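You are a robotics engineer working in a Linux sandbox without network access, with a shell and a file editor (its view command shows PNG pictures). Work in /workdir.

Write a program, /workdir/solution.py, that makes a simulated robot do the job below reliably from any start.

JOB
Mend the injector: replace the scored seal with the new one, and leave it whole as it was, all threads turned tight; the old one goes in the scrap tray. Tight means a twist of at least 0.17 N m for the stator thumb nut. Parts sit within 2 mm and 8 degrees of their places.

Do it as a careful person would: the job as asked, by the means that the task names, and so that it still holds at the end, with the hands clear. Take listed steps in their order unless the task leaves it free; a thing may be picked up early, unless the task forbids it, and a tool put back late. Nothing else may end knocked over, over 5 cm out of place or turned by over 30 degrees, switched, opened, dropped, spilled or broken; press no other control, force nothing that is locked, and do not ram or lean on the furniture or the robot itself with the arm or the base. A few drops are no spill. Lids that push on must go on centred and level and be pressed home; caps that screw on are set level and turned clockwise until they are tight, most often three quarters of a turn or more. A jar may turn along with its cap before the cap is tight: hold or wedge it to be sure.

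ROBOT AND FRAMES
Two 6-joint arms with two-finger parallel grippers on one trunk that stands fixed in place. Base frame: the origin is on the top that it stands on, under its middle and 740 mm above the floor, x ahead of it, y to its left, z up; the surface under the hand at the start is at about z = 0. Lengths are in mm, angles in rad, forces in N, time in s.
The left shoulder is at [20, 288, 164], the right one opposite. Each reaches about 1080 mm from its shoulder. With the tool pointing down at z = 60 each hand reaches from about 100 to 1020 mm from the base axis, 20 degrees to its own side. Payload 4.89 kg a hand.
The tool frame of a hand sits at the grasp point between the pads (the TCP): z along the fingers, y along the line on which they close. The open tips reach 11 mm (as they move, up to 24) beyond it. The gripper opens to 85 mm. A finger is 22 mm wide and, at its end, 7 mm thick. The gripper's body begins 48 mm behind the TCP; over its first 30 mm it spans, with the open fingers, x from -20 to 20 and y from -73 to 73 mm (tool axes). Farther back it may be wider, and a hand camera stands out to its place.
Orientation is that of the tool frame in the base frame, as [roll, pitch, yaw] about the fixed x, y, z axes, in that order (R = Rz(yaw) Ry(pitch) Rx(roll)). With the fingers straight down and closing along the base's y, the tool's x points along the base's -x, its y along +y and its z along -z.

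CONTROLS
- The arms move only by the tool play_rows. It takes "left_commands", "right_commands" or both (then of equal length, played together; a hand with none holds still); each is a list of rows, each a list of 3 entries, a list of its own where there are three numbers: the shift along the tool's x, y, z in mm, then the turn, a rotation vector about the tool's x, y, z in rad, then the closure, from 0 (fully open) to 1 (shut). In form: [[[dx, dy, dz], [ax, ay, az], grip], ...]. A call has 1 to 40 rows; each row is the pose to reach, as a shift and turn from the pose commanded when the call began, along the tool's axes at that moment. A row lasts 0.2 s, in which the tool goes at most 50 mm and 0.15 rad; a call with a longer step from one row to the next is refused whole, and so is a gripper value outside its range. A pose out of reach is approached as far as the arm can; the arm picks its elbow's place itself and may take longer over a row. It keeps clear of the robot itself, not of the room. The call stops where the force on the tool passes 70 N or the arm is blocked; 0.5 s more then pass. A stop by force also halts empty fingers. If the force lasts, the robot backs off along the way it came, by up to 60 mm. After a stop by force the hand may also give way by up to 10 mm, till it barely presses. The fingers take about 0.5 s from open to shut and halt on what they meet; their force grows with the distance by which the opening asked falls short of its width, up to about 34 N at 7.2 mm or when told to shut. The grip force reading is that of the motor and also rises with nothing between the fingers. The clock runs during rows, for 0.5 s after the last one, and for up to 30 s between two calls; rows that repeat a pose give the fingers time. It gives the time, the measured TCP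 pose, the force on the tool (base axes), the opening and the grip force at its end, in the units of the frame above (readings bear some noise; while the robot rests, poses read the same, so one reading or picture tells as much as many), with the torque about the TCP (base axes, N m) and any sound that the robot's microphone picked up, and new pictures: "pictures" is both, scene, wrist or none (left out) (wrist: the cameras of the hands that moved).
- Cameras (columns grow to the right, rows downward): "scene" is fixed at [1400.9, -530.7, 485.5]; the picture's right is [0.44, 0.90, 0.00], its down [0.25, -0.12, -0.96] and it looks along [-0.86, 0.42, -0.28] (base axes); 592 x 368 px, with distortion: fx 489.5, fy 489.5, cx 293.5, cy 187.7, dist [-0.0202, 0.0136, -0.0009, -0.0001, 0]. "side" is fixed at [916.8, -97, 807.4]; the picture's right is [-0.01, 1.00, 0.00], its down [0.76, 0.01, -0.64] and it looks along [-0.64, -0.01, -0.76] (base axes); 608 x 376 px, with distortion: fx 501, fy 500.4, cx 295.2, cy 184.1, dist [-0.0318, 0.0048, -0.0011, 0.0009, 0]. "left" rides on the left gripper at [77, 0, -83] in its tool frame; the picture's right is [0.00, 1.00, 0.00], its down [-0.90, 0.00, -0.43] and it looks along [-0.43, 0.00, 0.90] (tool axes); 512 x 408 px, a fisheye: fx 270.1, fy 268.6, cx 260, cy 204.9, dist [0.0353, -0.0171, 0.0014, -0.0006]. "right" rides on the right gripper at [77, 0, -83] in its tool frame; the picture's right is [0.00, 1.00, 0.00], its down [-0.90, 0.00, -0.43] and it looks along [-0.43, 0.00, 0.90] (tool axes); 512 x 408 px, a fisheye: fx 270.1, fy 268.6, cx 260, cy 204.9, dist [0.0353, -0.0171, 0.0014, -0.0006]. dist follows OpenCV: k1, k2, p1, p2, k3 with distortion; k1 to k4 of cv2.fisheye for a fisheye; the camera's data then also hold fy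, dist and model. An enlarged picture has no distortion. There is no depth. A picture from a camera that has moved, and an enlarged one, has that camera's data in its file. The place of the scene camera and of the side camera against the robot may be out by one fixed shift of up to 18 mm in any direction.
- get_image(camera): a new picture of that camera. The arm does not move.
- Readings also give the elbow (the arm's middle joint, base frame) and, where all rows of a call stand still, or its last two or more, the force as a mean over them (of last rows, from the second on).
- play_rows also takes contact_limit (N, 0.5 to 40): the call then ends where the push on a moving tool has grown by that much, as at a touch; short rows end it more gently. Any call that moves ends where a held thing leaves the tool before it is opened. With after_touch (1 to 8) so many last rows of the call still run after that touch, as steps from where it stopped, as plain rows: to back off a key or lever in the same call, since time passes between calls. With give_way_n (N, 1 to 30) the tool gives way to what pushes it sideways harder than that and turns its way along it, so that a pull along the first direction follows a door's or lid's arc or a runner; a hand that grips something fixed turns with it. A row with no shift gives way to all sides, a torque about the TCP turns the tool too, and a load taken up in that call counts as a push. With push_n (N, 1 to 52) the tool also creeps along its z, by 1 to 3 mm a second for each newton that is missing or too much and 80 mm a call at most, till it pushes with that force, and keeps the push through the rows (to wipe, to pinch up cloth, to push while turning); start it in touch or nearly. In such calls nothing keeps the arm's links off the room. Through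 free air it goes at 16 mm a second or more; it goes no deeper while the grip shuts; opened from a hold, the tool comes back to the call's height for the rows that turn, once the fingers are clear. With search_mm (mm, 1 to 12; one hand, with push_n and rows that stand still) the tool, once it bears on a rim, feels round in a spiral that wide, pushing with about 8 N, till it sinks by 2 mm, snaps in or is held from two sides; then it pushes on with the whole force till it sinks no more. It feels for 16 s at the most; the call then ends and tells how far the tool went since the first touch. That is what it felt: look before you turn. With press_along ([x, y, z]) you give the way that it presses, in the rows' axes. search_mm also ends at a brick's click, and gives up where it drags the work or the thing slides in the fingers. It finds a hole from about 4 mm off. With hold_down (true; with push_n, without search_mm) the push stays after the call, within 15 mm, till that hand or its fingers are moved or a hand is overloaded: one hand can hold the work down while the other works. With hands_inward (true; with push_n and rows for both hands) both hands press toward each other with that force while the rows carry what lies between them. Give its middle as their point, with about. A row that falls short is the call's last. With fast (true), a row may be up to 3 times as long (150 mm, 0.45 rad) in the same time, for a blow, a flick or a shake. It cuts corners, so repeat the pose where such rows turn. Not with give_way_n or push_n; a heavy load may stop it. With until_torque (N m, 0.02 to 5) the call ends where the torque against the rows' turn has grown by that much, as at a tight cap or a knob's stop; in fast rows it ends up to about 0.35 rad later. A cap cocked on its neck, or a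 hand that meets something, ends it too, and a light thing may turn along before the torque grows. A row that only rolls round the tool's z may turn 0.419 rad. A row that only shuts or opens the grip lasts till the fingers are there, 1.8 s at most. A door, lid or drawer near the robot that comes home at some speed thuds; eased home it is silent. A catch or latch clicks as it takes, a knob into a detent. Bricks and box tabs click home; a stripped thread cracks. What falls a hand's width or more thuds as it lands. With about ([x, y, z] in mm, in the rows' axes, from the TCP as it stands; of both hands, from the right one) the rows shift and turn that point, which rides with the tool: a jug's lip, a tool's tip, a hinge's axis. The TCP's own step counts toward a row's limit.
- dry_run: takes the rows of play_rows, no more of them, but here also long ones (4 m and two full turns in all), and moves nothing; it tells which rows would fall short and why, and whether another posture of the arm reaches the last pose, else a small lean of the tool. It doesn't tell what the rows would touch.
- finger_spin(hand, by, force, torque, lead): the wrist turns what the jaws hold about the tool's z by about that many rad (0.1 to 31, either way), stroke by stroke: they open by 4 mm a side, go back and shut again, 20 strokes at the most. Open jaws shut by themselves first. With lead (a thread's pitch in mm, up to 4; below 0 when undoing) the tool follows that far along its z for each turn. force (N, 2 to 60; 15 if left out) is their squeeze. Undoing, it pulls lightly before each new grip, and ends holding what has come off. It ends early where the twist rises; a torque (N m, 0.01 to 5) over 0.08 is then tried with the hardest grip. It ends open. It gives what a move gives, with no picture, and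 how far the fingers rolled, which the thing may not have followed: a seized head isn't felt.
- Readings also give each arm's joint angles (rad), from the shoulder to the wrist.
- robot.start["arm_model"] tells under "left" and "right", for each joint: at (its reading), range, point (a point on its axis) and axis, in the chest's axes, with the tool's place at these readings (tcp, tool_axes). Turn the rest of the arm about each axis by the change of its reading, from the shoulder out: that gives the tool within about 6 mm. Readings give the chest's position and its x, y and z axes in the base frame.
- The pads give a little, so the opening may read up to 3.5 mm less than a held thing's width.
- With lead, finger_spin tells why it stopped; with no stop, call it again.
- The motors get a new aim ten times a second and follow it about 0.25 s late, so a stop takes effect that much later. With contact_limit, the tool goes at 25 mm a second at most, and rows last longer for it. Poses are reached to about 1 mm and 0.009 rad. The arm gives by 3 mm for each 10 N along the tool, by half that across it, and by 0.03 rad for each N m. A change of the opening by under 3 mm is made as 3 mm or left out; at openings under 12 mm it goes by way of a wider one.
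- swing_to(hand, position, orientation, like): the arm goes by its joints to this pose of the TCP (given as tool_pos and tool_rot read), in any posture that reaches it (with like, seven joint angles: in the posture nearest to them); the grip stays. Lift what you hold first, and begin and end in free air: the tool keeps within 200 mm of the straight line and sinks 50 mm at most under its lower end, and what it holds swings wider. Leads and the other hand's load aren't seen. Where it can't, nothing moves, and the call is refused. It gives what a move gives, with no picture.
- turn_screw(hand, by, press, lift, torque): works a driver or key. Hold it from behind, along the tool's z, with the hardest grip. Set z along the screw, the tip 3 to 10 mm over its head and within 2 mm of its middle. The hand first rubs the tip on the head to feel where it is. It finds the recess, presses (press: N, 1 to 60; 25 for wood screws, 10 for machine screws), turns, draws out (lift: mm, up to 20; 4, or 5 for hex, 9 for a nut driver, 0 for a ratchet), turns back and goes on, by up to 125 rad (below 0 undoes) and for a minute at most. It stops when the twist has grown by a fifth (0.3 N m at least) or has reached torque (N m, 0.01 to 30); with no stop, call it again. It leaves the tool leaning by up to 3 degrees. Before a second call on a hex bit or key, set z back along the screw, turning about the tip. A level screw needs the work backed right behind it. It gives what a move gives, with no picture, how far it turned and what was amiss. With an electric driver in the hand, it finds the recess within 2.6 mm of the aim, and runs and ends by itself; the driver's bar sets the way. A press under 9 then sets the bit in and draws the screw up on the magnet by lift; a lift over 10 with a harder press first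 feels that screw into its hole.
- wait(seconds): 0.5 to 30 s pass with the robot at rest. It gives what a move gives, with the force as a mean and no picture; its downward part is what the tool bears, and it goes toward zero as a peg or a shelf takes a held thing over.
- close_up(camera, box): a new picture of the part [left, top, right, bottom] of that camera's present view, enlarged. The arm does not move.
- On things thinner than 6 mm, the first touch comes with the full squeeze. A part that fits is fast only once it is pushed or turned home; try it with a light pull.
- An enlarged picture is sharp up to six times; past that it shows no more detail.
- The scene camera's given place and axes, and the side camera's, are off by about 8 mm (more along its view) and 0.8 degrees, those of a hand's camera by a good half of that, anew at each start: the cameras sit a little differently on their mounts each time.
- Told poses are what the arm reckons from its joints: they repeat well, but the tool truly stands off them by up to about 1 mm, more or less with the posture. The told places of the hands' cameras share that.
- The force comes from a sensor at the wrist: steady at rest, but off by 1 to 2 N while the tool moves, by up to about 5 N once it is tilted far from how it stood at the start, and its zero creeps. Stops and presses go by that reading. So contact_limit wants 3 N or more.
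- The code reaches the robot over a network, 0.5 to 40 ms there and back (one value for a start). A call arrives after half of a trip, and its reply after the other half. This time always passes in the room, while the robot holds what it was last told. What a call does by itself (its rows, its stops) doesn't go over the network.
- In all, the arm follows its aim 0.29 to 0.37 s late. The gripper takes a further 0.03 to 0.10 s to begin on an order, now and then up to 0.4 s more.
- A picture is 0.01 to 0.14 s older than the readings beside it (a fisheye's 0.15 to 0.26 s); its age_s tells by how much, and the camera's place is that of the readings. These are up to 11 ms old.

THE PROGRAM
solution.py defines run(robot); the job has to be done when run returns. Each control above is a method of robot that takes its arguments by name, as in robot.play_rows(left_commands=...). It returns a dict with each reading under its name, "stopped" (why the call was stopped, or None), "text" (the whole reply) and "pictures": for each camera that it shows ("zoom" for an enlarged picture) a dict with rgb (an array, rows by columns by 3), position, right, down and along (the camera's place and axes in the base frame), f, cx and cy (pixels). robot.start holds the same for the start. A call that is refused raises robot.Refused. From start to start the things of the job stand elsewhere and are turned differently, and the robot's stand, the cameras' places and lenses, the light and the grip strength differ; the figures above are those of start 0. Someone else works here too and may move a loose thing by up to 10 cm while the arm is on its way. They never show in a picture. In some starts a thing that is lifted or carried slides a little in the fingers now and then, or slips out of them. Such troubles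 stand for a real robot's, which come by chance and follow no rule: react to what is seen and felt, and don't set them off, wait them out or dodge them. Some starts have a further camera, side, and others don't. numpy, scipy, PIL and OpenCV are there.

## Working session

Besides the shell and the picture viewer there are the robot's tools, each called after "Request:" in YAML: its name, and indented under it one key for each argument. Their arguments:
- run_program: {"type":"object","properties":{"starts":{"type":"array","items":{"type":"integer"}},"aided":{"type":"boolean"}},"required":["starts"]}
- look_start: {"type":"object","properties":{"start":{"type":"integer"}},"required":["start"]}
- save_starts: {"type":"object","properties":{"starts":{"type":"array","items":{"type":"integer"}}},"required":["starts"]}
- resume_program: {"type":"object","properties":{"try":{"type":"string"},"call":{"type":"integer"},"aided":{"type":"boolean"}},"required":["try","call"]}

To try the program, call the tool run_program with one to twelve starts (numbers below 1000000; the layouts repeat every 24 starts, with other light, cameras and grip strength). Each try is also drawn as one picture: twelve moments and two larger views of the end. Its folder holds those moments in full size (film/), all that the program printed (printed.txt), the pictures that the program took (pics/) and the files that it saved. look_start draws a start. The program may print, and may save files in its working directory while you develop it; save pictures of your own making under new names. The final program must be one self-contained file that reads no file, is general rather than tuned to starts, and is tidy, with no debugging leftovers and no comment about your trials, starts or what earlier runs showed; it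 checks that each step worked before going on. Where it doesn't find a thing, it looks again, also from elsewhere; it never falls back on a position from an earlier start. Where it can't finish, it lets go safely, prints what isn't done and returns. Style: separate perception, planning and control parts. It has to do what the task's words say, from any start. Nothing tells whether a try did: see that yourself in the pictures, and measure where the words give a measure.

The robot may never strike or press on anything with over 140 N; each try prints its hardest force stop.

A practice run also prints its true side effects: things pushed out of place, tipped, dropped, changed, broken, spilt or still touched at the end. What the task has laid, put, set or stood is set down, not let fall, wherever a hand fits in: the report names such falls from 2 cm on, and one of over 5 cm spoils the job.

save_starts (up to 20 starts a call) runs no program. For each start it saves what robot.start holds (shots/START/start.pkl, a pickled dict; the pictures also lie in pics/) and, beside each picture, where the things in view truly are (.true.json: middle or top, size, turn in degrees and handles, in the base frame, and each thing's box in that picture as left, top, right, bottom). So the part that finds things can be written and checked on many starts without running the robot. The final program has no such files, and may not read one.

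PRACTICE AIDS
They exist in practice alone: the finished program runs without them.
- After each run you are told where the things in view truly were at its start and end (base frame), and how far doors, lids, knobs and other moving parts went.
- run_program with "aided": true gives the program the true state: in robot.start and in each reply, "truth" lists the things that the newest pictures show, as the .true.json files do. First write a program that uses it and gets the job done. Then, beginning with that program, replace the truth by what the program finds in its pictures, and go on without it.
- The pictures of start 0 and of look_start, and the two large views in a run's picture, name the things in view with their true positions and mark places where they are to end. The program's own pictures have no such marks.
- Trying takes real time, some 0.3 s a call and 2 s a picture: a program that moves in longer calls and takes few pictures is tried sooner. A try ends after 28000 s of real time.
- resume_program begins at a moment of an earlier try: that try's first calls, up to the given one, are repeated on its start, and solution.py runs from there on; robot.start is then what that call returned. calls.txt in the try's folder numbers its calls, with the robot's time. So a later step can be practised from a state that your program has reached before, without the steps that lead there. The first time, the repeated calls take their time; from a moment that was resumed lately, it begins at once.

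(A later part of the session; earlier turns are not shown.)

View /tmp/v98.png

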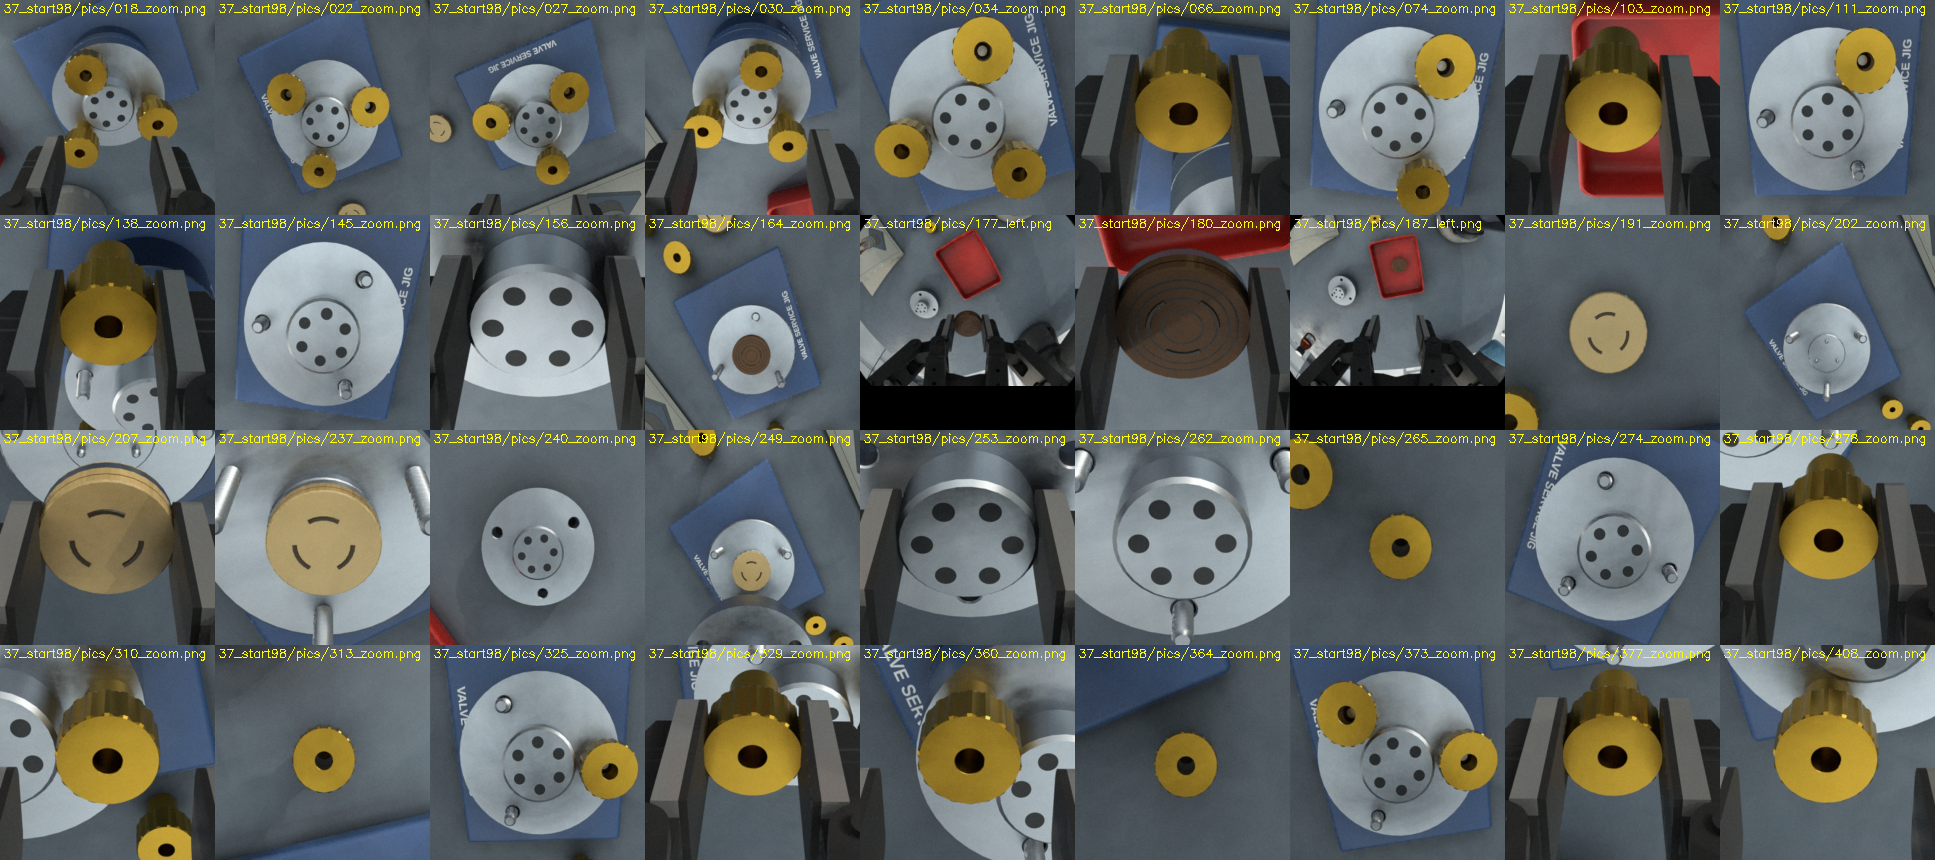

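View /workdir/runs/037_start98/film.png

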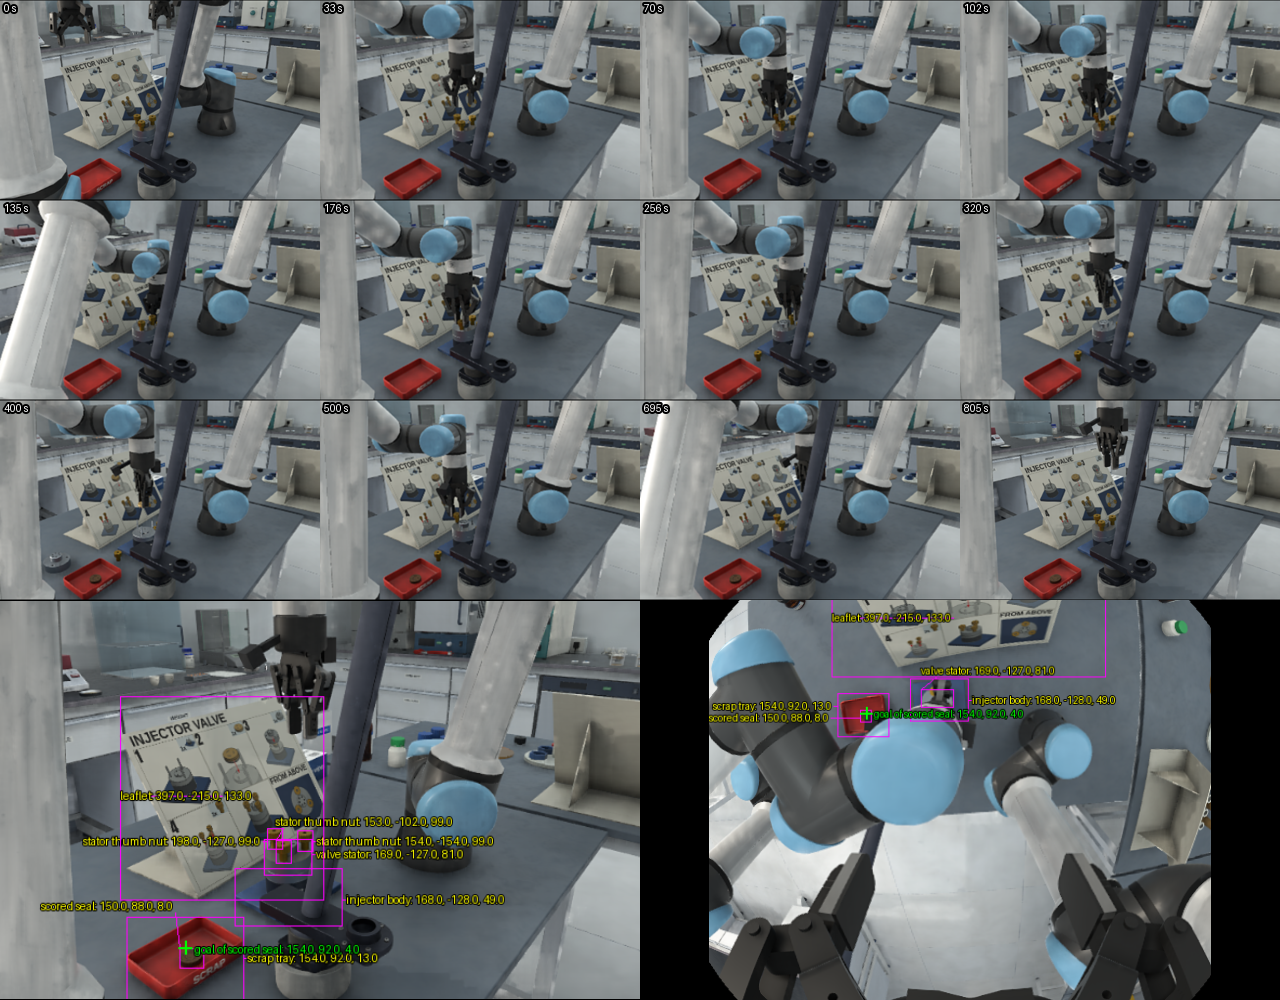

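View /tmp/v100.png

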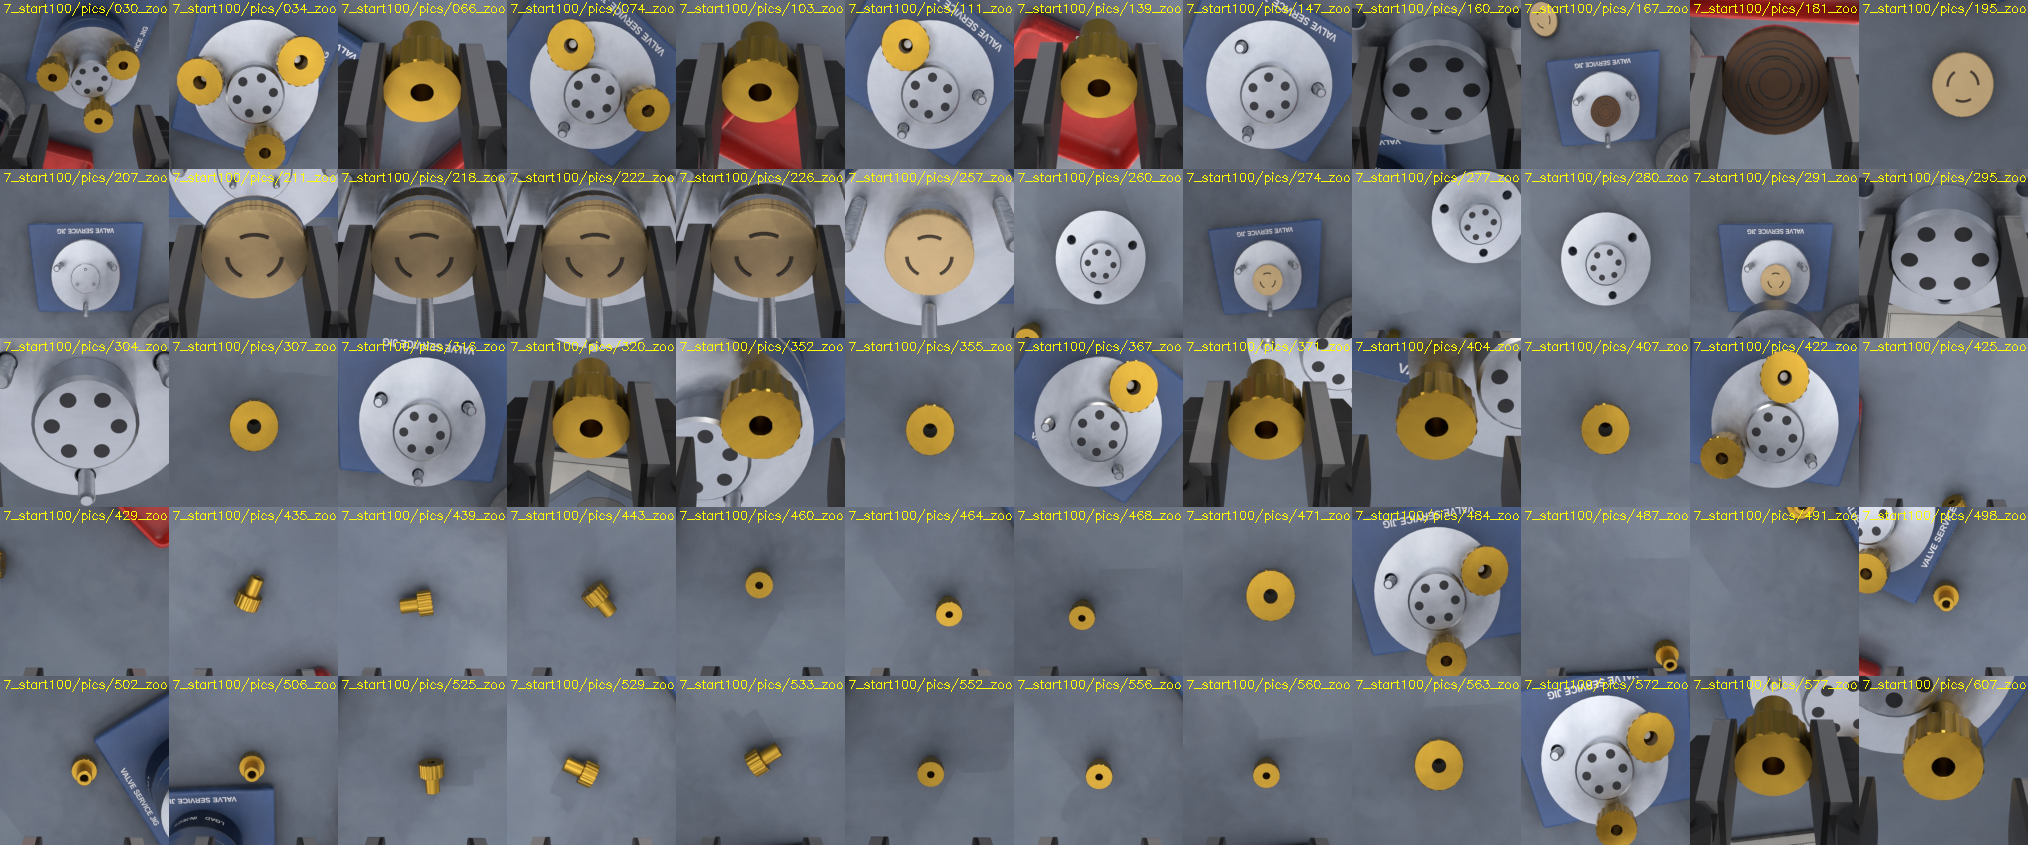

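View /tmp/v101.png

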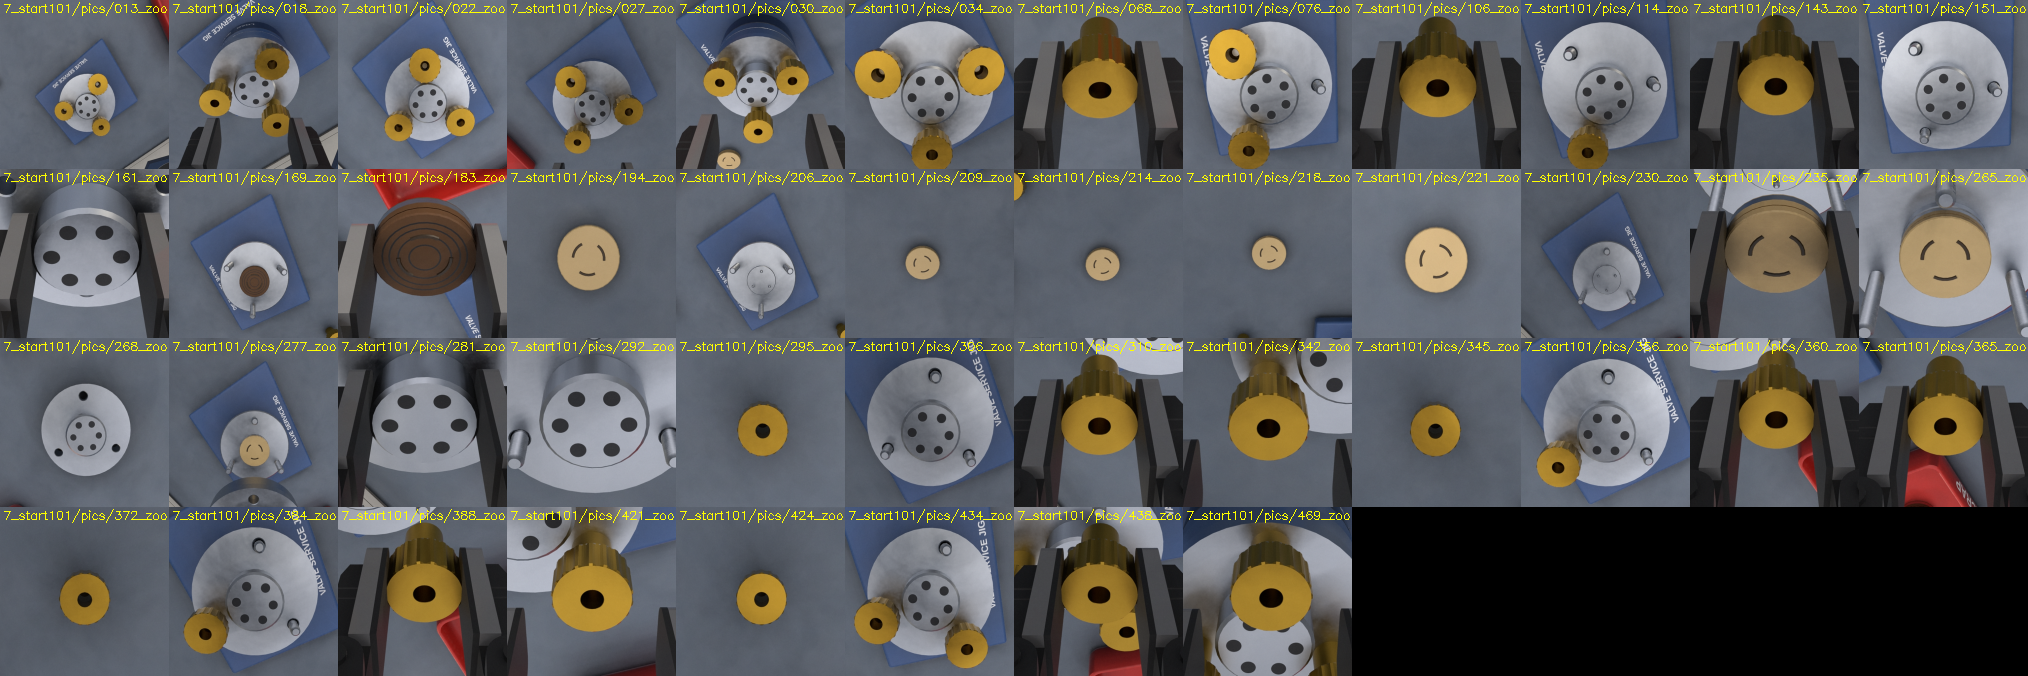

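```bash
cd /workdir && md5sum solution.py
```

```text
cc7b354d774b48725923544378b7adcf  solution.py
```

Request:
run_program:
  starts: [103,104,105,106,107,108,109,110,111,112,113,114]

```text
start 103: the program ran to its end; ended at 871 s after 400 calls; force stops 0; side effects: none; picture: runs/038_start103/film.png
truly, at the start (base frame, mm): new seal middle [507.0, 19.0, 4.0], turned 104.0 degrees; valve stator middle [317.0, 94.0, 81.0], turned 34.0 degrees; stator thumb nut middle [300.0, 119.0, 99.0], turned 34.0 degrees; stator thumb nut middle [304.0, 67.0, 99.0], turned 34.0 degrees; stator thumb nut middle [347.0, 97.0, 99.0], turned 34.0 degrees; scrap top [141.0, -38.0, 4.0], turned 34.0 degrees; leaflet middle [279.0, 345.0, 133.0], turned 42.0 degrees; injector body middle [317.0, 94.0, 49.0], turned 34.0 degrees
truly, at the end (base frame, mm): new seal middle [317.0, 95.0, 71.0], turned 35.0 degrees; valve stator middle [318.0, 95.0, 81.0], turned 34.0 degrees; stator thumb nut middle [300.0, 119.0, 99.0], turned 174.0 degrees; stator thumb nut middle [304.0, 67.0, 99.0], turned -179.0 degrees; stator thumb nut middle [347.0, 97.0, 99.0], turned -166.0 degrees; scored seal middle [145.0, -38.0, 8.0], turned 39.0 degrees; scrap top [141.0, -38.0, 4.0], turned 34.0 degrees; injector body middle [317.0, 94.0, 49.0], turned 34.0 degrees; leaflet middle [279.0, 345.0, 133.0], turned 42.0 degrees; scrap tray middle [141.0, -38.0, 13.0], turned 34.0 degrees
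Trying again: the stator isn't between the fingers.
The injector is mended, and the old seal is in the scrap tray.

start 104: the program ran to its end; ended at 818 s after 366 calls; force stops 0; side effects: none; picture: runs/038_start104/film.png
truly, at the start (base frame, mm): new seal middle [187.0, -298.0, 4.0], turned -11.0 degrees; valve stator middle [268.0, -105.0, 81.0], turned -80.0 degrees; stator thumb nut middle [298.0, -100.0, 99.0], turned -80.0 degrees; stator thumb nut middle [249.0, -82.0, 99.0], turned -80.0 degrees; stator thumb nut middle [258.0, -133.0, 99.0], turned -80.0 degrees; scrap top [222.0, 110.0, 4.0], turned -80.0 degrees; leaflet middle [576.0, -173.0, 133.0], turned -89.0 degrees; lint free wipes box middle [727.0, -484.0, 35.0], turned -73.0 degrees; amber bottle middle [587.0, 354.0, 50.0], turned -89.0 degrees
truly, at the end (base frame, mm): valve stator middle [268.0, -106.0, 81.0], turned -81.0 degrees; stator thumb nut middle [298.0, -100.0, 99.0], turned 74.0 degrees; stator thumb nut middle [249.0, -82.0, 99.0], turned 84.0 degrees; stator thumb nut middle [258.0, -133.0, 99.0], turned 62.0 degrees; scored seal middle [221.0, 106.0, 8.0], turned -75.0 degrees; scrap top [222.0, 110.0, 4.0], turned -80.0 degrees; injector body middle [268.0, -105.0, 49.0], turned -81.0 degrees; leaflet middle [576.0, -173.0, 133.0], turned -89.0 degrees; scrap tray middle [222.0, 110.0, 13.0], turned -80.0 degrees
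The injector is mended, and the old seal is in the scrap tray.

start 105: the program ran to its end; ended at 822 s after 391 calls; force stops 0; side effects: none; picture: runs/038_start105/film.png
truly, at the start (base frame, mm): new seal middle [54.0, -96.0, 4.0], turned -16.0 degrees; valve stator middle [198.0, 124.0, 81.0], turned -121.0 degrees; stator thumb nut middle [224.0, 109.0, 99.0], turned -121.0 degrees; stator thumb nut middle [199.0, 154.0, 99.0], turned -121.0 degrees; stator thumb nut middle [172.0, 110.0, 99.0], turned -121.0 degrees; scrap top [303.0, 318.0, 4.0], turned -121.0 degrees; leaflet middle [419.0, 103.0, 133.0], turned -116.0 degrees; injector body middle [198.0, 124.0, 49.0], turned -121.0 degrees; scrap tray middle [303.0, 318.0, 13.0], turned -121.0 degrees; amber bottle middle [738.0, 267.0, 50.0], turned -130.0 degrees
truly, at the end (base frame, mm): new seal middle [198.0, 124.0, 71.0], turned -1.0 degrees; valve stator middle [199.0, 125.0, 81.0], turned -121.0 degrees; stator thumb nut middle [224.0, 109.0, 99.0], turned 37.0 degrees; stator thumb nut middle [199.0, 154.0, 99.0], turned 43.0 degrees; stator thumb nut middle [172.0, 110.0, 99.0], turned 30.0 degrees; scored seal middle [307.0, 324.0, 8.0], turned -120.0 degrees; scrap top [303.0, 318.0, 4.0], turned -121.0 degrees; injector body middle [198.0, 124.0, 49.0], turned -121.0 degrees; leaflet middle [419.0, 103.0, 133.0], turned -116.0 degrees; scrap tray middle [303.0, 318.0, 13.0], turned -121.0 degrees
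Trying again: the stator isn't where it was.
Trying again: there is no free way for the hand.
The injector is mended, and the old seal is in the scrap tray.

start 106: the program ran to its end; ended at 816 s after 373 calls; force stops 0; side effects: none; picture: runs/038_start106/film.png
truly, at the start (base frame, mm): new seal middle [97.0, 236.0, 4.0], turned 91.0 degrees; valve stator middle [143.0, 52.0, 81.0], turned 90.0 degrees; stator thumb nut middle [113.0, 52.0, 99.0], turned 90.0 degrees; stator thumb nut middle [158.0, 26.0, 99.0], turned 90.0 degrees; stator thumb nut middle [158.0, 78.0, 99.0], turned 90.0 degrees; scrap top [153.0, -168.0, 4.0], turned 90.0 degrees
truly, at the end (base frame, mm): new seal middle [143.0, 52.0, 71.0], turned 90.0 degrees; valve stator middle [143.0, 51.0, 81.0], turned 90.0 degrees; stator thumb nut middle [113.0, 52.0, 99.0], turned -126.0 degrees; stator thumb nut middle [158.0, 26.0, 99.0], turned -118.0 degrees; stator thumb nut middle [158.0, 78.0, 99.0], turned -102.0 degrees; scored seal middle [155.0, -163.0, 8.0], turned -48.0 degrees; scrap top [153.0, -168.0, 4.0], turned 90.0 degrees; injector body middle [143.0, 52.0, 49.0], turned 90.0 degrees; scrap tray middle [153.0, -168.0, 13.0], turned 90.0 degrees; leaflet middle [-193.0, 13.0, 133.0], turned 95.0 degrees
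The injector is mended, and the old seal is in the scrap tray.

start 107: the program ran to its end; ended at 820 s after 368 calls; force stops 0; side effects: none; picture: runs/038_start107/film.png
truly, at the start (base frame, mm): new seal middle [145.0, 48.0, 4.0], turned 121.0 degrees; valve stator middle [174.0, 180.0, 81.0], turned -124.0 degrees; stator thumb nut middle [199.0, 163.0, 99.0], turned -124.0 degrees; stator thumb nut middle [176.0, 209.0, 99.0], turned -124.0 degrees; stator thumb nut middle [147.0, 167.0, 99.0], turned -124.0 degrees; scrap top [290.0, 367.0, 4.0], turned -124.0 degrees; leaflet middle [443.0, 125.0, 133.0], turned -114.0 degrees; injector body middle [174.0, 180.0, 49.0], turned -124.0 degrees
truly, at the end (base frame, mm): new seal middle [174.0, 179.0, 71.0], turned 116.0 degrees; valve stator middle [175.0, 179.0, 81.0], turned -124.0 degrees; stator thumb nut middle [199.0, 162.0, 99.0], turned 34.0 degrees; stator thumb nut middle [176.0, 209.0, 99.0], turned 26.0 degrees; stator thumb nut middle [147.0, 166.0, 99.0], turned 22.0 degrees; scrap top [290.0, 367.0, 4.0], turned -124.0 degrees; injector body middle [174.0, 179.0, 49.0], turned -124.0 degrees; leaflet middle [443.0, 125.0, 133.0], turned -114.0 degrees; scrap tray middle [290.0, 367.0, 13.0], turned -124.0 degrees
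The injector is mended, and the old seal is in the scrap tray.

start 108: the program ran to its end; ended at 835 s after 394 calls; force stops 0; side effects: none; picture: runs/038_start108/film.png
truly, at the start (base frame, mm): new seal middle [52.0, 154.0, 4.0], turned 98.0 degrees; valve stator middle [189.0, 170.0, 81.0], turned -127.0 degrees; stator thumb nut middle [213.0, 152.0, 99.0], turned -127.0 degrees; stator thumb nut middle [193.0, 200.0, 99.0], turned -127.0 degrees; stator thumb nut middle [162.0, 158.0, 99.0], turned -127.0 degrees; scrap top [313.0, 352.0, 4.0], turned -127.0 degrees; scrap tray middle [313.0, 352.0, 13.0], turned -127.0 degrees
truly, at the end (base frame, mm): new seal middle [188.0, 171.0, 71.0], turned 112.0 degrees; valve stator middle [187.0, 171.0, 81.0], turned -127.0 degrees; stator thumb nut middle [211.0, 152.0, 99.0], turned 40.0 degrees; stator thumb nut middle [192.0, 201.0, 99.0], turned 37.0 degrees; stator thumb nut middle [160.0, 159.0, 99.0], turned 28.0 degrees; scored seal middle [313.0, 349.0, 8.0], turned 166.0 degrees; scrap top [313.0, 352.0, 4.0], turned -127.0 degrees; injector body middle [188.0, 171.0, 49.0], turned -128.0 degrees; leaflet middle [464.0, 78.0, 133.0], turned -125.0 degrees; scrap tray middle [313.0, 352.0, 13.0], turned -127.0 degrees
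Trying again: the new seal isn't where it was.
The injector is mended, and the old seal is in the scrap tray.

start 109: the program ran to its end; ended at 801 s after 376 calls; force stops 0; side effects: none; picture: runs/038_start109/film.png
truly, at the start (base frame, mm): new seal middle [75.0, 120.0, 4.0], turned -106.0 degrees; valve stator middle [156.0, 50.0, 81.0], turned 56.0 degrees; stator thumb nut middle [131.0, 67.0, 99.0], turned 56.0 degrees; stator thumb nut middle [154.0, 20.0, 99.0], turned 56.0 degrees; stator thumb nut middle [183.0, 63.0, 99.0], turned 56.0 degrees; scrap top [41.0, -138.0, 4.0], turned 56.0 degrees
truly, at the end (base frame, mm): new seal middle [156.0, 50.0, 71.0], turned -64.0 degrees; valve stator middle [157.0, 50.0, 81.0], turned 56.0 degrees; stator thumb nut middle [131.0, 67.0, 99.0], turned -159.0 degrees; stator thumb nut middle [154.0, 20.0, 99.0], turned -153.0 degrees; stator thumb nut middle [183.0, 63.0, 99.0], turned -143.0 degrees; scored seal middle [45.0, -137.0, 8.0], turned 63.0 degrees; scrap top [41.0, -138.0, 4.0], turned 56.0 degrees; injector body middle [156.0, 50.0, 49.0], turned 56.0 degrees; scrap tray middle [41.0, -138.0, 13.0], turned 56.0 degrees; leaflet middle [-143.0, 108.0, 133.0], turned 60.0 degrees
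The injector is mended, and the old seal is in the scrap tray.

start 110: the program ran to its end; ended at 1000 s after 480 calls; force stops 0; side effects: none; picture: runs/038_start110/film.png
truly, at the start (base frame, mm): new seal middle [234.0, -304.0, 4.0], turned -135.0 degrees; valve stator middle [265.0, -145.0, 81.0], turned -91.0 degrees; stator thumb nut middle [295.0, -145.0, 99.0], turned -91.0 degrees; stator thumb nut middle [251.0, -118.0, 99.0], turned -91.0 degrees; stator thumb nut middle [250.0, -170.0, 99.0], turned -91.0 degrees; scrap top [259.0, 76.0, 4.0], turned -91.0 degrees; injector body middle [265.0, -145.0, 49.0], turned -91.0 degrees; scrap tray middle [259.0, 76.0, 13.0], turned -91.0 degrees; leaflet middle [548.0, -273.0, 133.0], turned -98.0 degrees; lint free wipes box middle [646.0, -602.0, 35.0], turned -84.0 degrees; chemical jar middle [501.0, -894.0, 43.0], turned 6.0 degrees; amber bottle middle [631.0, -887.0, 88.0], turned -10.0 degrees
truly, at the end (base frame, mm): new seal middle [265.0, -144.0, 71.0], turned -91.0 degrees; valve stator middle [265.0, -144.0, 81.0], turned -91.0 degrees; stator thumb nut middle [295.0, -145.0, 99.0], turned 70.0 degrees; stator thumb nut middle [250.0, -118.0, 99.0], turned 71.0 degrees; stator thumb nut middle [250.0, -170.0, 99.0], turned 17.0 degrees; scored seal middle [260.0, 77.0, 8.0], turned -96.0 degrees; scrap top [259.0, 76.0, 4.0], turned -91.0 degrees; injector body middle [265.0, -144.0, 49.0], turned -91.0 degrees; leaflet middle [548.0, -273.0, 133.0], turned -98.0 degrees; scrap tray middle [259.0, 76.0, 13.0], turned -91.0 degrees
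Trying again: the left hand didn't get there: stopped in row 5 (left hand): the held thing left the tool; the commanded pose is now the measured one.
Trying again: the left hand didn't get there: stopped in row 4 (left hand): the held thing left the tool; the commanded pose is now the measured one.
Trying again: stopped in row 18 (left hand): the held thing left the tool; the commanded pose is now the measured one.
The injector is mended, and the old seal is in the scrap tray.

start 111: the program ran to its end; ended at 961 s after 463 calls; force stops 0; side effects: none; picture: runs/038_start111/film.png
truly, at the start (base frame, mm): new seal middle [171.0, 306.0, 4.0], turned -156.0 degrees; valve stator middle [138.0, 63.0, 81.0], turned 86.0 degrees; stator thumb nut middle [108.0, 65.0, 99.0], turned 86.0 degrees; stator thumb nut middle [151.0, 36.0, 99.0], turned 86.0 degrees; stator thumb nut middle [155.0, 88.0, 99.0], turned 86.0 degrees; scrap top [132.0, -157.0, 4.0], turned 86.0 degrees; leaflet middle [575.0, 819.0, 133.0], turned 176.0 degrees
truly, at the end (base frame, mm): new seal middle [138.0, 63.0, 71.0], turned -154.0 degrees; valve stator middle [138.0, 63.0, 81.0], turned 86.0 degrees; stator thumb nut middle [108.0, 65.0, 99.0], turned -131.0 degrees; stator thumb nut middle [151.0, 36.0, 99.0], turned -97.0 degrees; stator thumb nut middle [155.0, 88.0, 99.0], turned -117.0 degrees; scored seal middle [135.0, -153.0, 8.0], turned 87.0 degrees; scrap top [132.0, -157.0, 4.0], turned 86.0 degrees; injector body middle [138.0, 63.0, 49.0], turned 86.0 degrees; scrap tray middle [132.0, -157.0, 13.0], turned 86.0 degrees; leaflet middle [-189.0, -34.0, 133.0], turned 81.0 degrees
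Trying again: the new seal isn't between the fingers.
Trying again: the right hand didn't get there: stopped in row 7 (right hand): the held thing left the tool; the commanded pose is now the measured one.
The injector is mended, and the old seal is in the scrap tray.

start 112: the program ran to its end; ended at 1146 s after 582 calls; force stops 0; side effects: none; picture: runs/038_start112/film.png
truly, at the start (base frame, mm): new seal middle [97.0, 190.0, 4.0], turned -131.0 degrees; valve stator middle [136.0, 45.0, 81.0], turned 89.0 degrees; stator thumb nut middle [106.0, 45.0, 99.0], turned 89.0 degrees; stator thumb nut middle [151.0, 19.0, 99.0], turned 89.0 degrees; stator thumb nut middle [152.0, 71.0, 99.0], turned 89.0 degrees; scrap top [144.0, -175.0, 4.0], turned 89.0 degrees
truly, at the end (base frame, mm): new seal middle [136.0, 45.0, 71.0], turned -150.0 degrees; valve stator middle [135.0, 45.0, 81.0], turned 89.0 degrees; stator thumb nut middle [106.0, 45.0, 99.0], turned -128.0 degrees; stator thumb nut middle [151.0, 18.0, 99.0], turned -145.0 degrees; stator thumb nut middle [151.0, 70.0, 99.0], turned -60.0 degrees; scored seal middle [147.0, -169.0, 8.0], turned -50.0 degrees; scrap top [144.0, -175.0, 4.0], turned 89.0 degrees; injector body middle [136.0, 45.0, 49.0], turned 89.0 degrees; leaflet middle [-160.0, 141.0, 133.0], turned 88.0 degrees; scrap tray middle [144.0, -175.0, 13.0], turned 89.0 degrees
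Trying again: the right hand didn't get there: stopped in row 6 (right hand): the held thing left the tool; the commanded pose is now the measured one.
Trying again: the right hand didn't get there: stopped in row 6 (right hand): the held thing left the tool; the commanded pose is now the measured one.
Trying again: the right hand didn't get there: stopped in row 6 (right hand): the held thing left the tool; the commanded pose is now the measured one.
Trying again: the hand has met something on its way to the third nut.
The injector is mended, and the old seal is in the scrap tray.

start 113: the program ran to its end; ended at 1023 s after 455 calls; force stops 0; side effects: none; picture: runs/038_start113/film.png
truly, at the start (base frame, mm): new seal middle [359.0, -243.0, 4.0], turned 135.0 degrees; valve stator middle [245.0, -137.0, 81.0], turned -58.0 degrees; stator thumb nut middle [271.0, -121.0, 99.0], turned -58.0 degrees; stator thumb nut middle [219.0, -123.0, 99.0], turned -58.0 degrees; stator thumb nut middle [246.0, -167.0, 99.0], turned -58.0 degrees; scrap top [119.0, 44.0, 4.0], turned -58.0 degrees; leaflet middle [551.0, -17.0, 133.0], turned -68.0 degrees; injector body middle [245.0, -137.0, 49.0], turned -58.0 degrees
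truly, at the end (base frame, mm): new seal middle [246.0, -137.0, 71.0], turned -179.0 degrees; valve stator middle [246.0, -138.0, 81.0], turned -58.0 degrees; stator thumb nut middle [272.0, -122.0, 99.0], turned -106.0 degrees; stator thumb nut middle [220.0, -123.0, 99.0], turned 95.0 degrees; stator thumb nut middle [247.0, -167.0, 99.0], turned 100.0 degrees; scored seal middle [124.0, 42.0, 8.0], turned -161.0 degrees; scrap top [119.0, 44.0, 4.0], turned -58.0 degrees; injector body middle [246.0, -137.0, 49.0], turned -59.0 degrees; scrap tray middle [119.0, 44.0, 13.0], turned -58.0 degrees; leaflet middle [551.0, -17.0, 133.0], turned -68.0 degrees
Trying again: the first nut doesn't go down tight.
The injector is mended, and the old seal is in the scrap tray.

start 114: the program ran to its end; ended at 738 s after 443 calls; force stops 0; side effects: none; picture: runs/038_start114/film.png
truly, at the start (base frame, mm): new seal middle [210.0, 168.0, 4.0], turned 124.0 degrees; valve stator middle [156.0, 20.0, 81.0], turned 80.0 degrees; stator thumb nut middle [126.0, 25.0, 99.0], turned 80.0 degrees; stator thumb nut middle [166.0, -8.0, 99.0], turned 80.0 degrees; stator thumb nut middle [175.0, 43.0, 99.0], turned 80.0 degrees; scrap top [129.0, -198.0, 4.0], turned 80.0 degrees
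truly, at the end (base frame, mm): new seal middle [210.0, 168.0, 4.0], turned 124.0 degrees; valve stator middle [280.0, -160.0, 19.0], turned 85.0 degrees; stator thumb nut middle [280.0, -60.0, 15.0], turned -124.0 degrees; stator thumb nut middle [300.0, 20.0, 15.0], turned -106.0 degrees; stator thumb nut middle [300.0, 99.0, 15.0], turned -99.0 degrees; scored seal middle [300.0, 200.0, 4.0], turned -55.0 degrees; scrap top [129.0, -198.0, 4.0], turned 80.0 degrees; injector body middle [156.0, 20.0, 49.0], turned 80.0 degrees
Trying again: there is no free way for the hand.
Trying again: there is no free way for the hand.
Trying again: there is no free way for the hand.
Trying again: there is no free way for the hand.
Trying again: there is no free way for the hand.
Trying again: there is no free way for the hand.
Trying again: there is no free way for the hand.
Giving up: there is no free way for the hand. Not done: put the old seal in the scrap tray; fit the new seal; put the stator back; screw the first nut tight; screw the second nut tight; screw the third nut tight.
```

```bash
cd /workdir && md5sum solution.py && ls runs | tail -30 && ls runs/038_start114 && cat runs/038_start114/printed.txt && cat runs/038_start114/calls.txt | tail -80 | cut -c1-200
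```

```text
cc7b354d774b48725923544378b7adcf  solution.py
036_start29
036_start30
036_start34
036_start36
036_start43
036_start44
037_start100
037_start101
037_start102
037_start91
037_start92
037_start93
037_start94
037_start95
037_start96
037_start97
037_start98
037_start99
038_start103
038_start104
038_start105
038_start106
038_start107
038_start108
038_start109
038_start110
038_start111
038_start112
038_start113
038_start114
calls.txt
film
film.png
pics
printed.txt
solution.py
Trying again: there is no free way for the hand.
Trying again: there is no free way for the hand.
Trying again: there is no free way for the hand.
Trying again: there is no free way for the hand.
Trying again: there is no free way for the hand.
Trying again: there is no free way for the hand.
Trying again: there is no free way for the hand.
Giving up: there is no free way for the hand. Not done: put the old seal in the scrap tray; fit the new seal; put the stator back; screw the first nut tight; screw the second nut tight; screw the third nut tight.
364 638.5 s dry_run
365 639.7 s play_rows
366 639.8 s close_up
367 639.8 s dry_run
368 644.1 s play_rows
369 645.2 s play_rows
370 645.2 s close_up
371 645.3 s dry_run
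372 649.6 s play_rows
373 650.6 s play_rows
374 650.7 s close_up
375 652.4 s dry_run
376 653.7 s play_rows
377 655.5 s play_rows
378 656.8 s play_rows
379 658.1 s play_rows
380 661.0 s play_rows
381 662.0 s play_rows
382 666.7 s play_rows
383 668.5 s play_rows
384 668.6 s dry_run
385 672.3 s play_rows
386 672.3 s get_image
387 672.4 s dry_run
388 672.4 s dry_run
389 672.5 s dry_run
390 672.5 s dry_run
391 672.5 s dry_run
392 672.5 s dry_run
393 672.6 s dry_run
394 672.6 s dry_run
395 673.9 s play_rows
396 674.8 s play_rows
397 675.7 s dry_run
398 679.4 s play_rows
399 679.4 s close_up
400 681.4 s play_rows
401 685.6 s play_rows
402 686.6 s play_rows
403 688.7 s play_rows
404 688.7 s dry_run
405 690.0 s play_rows
406 690.0 s close_up
407 690.1 s dry_run
408 694.4 s play_rows
409 695.5 s play_rows
410 695.5 s close_up
411 695.6 s dry_run
412 699.8 s play_rows
413 700.9 s play_rows
414 700.9 s close_up
415 702.6 s dry_run
416 703.9 s play_rows
417 705.7 s play_rows
418 708.6 s play_rows
419 709.7 s play_rows
420 714.3 s play_rows
421 716.2 s play_rows
422 716.2 s dry_run
423 719.9 s play_rows
424 720.0 s get_image
425 720.0 s dry_run
426 720.1 s dry_run
427 720.1 s dry_run
428 720.1 s dry_run
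429 720.2 s dry_run
430 720.2 s dry_run
431 720.2 s dry_run
432 720.2 s dry_run
433 721.5 s play_rows
434 722.4 s play_rows
435 723.3 s dry_run
436 727.0 s play_rows
437 727.0 s close_up
438 729.0 s play_rows
439 733.2 s play_rows
440 734.2 s play_rows
441 736.3 s play_rows
442 736.4 s dry_run
443 738.2 s play_rows
```

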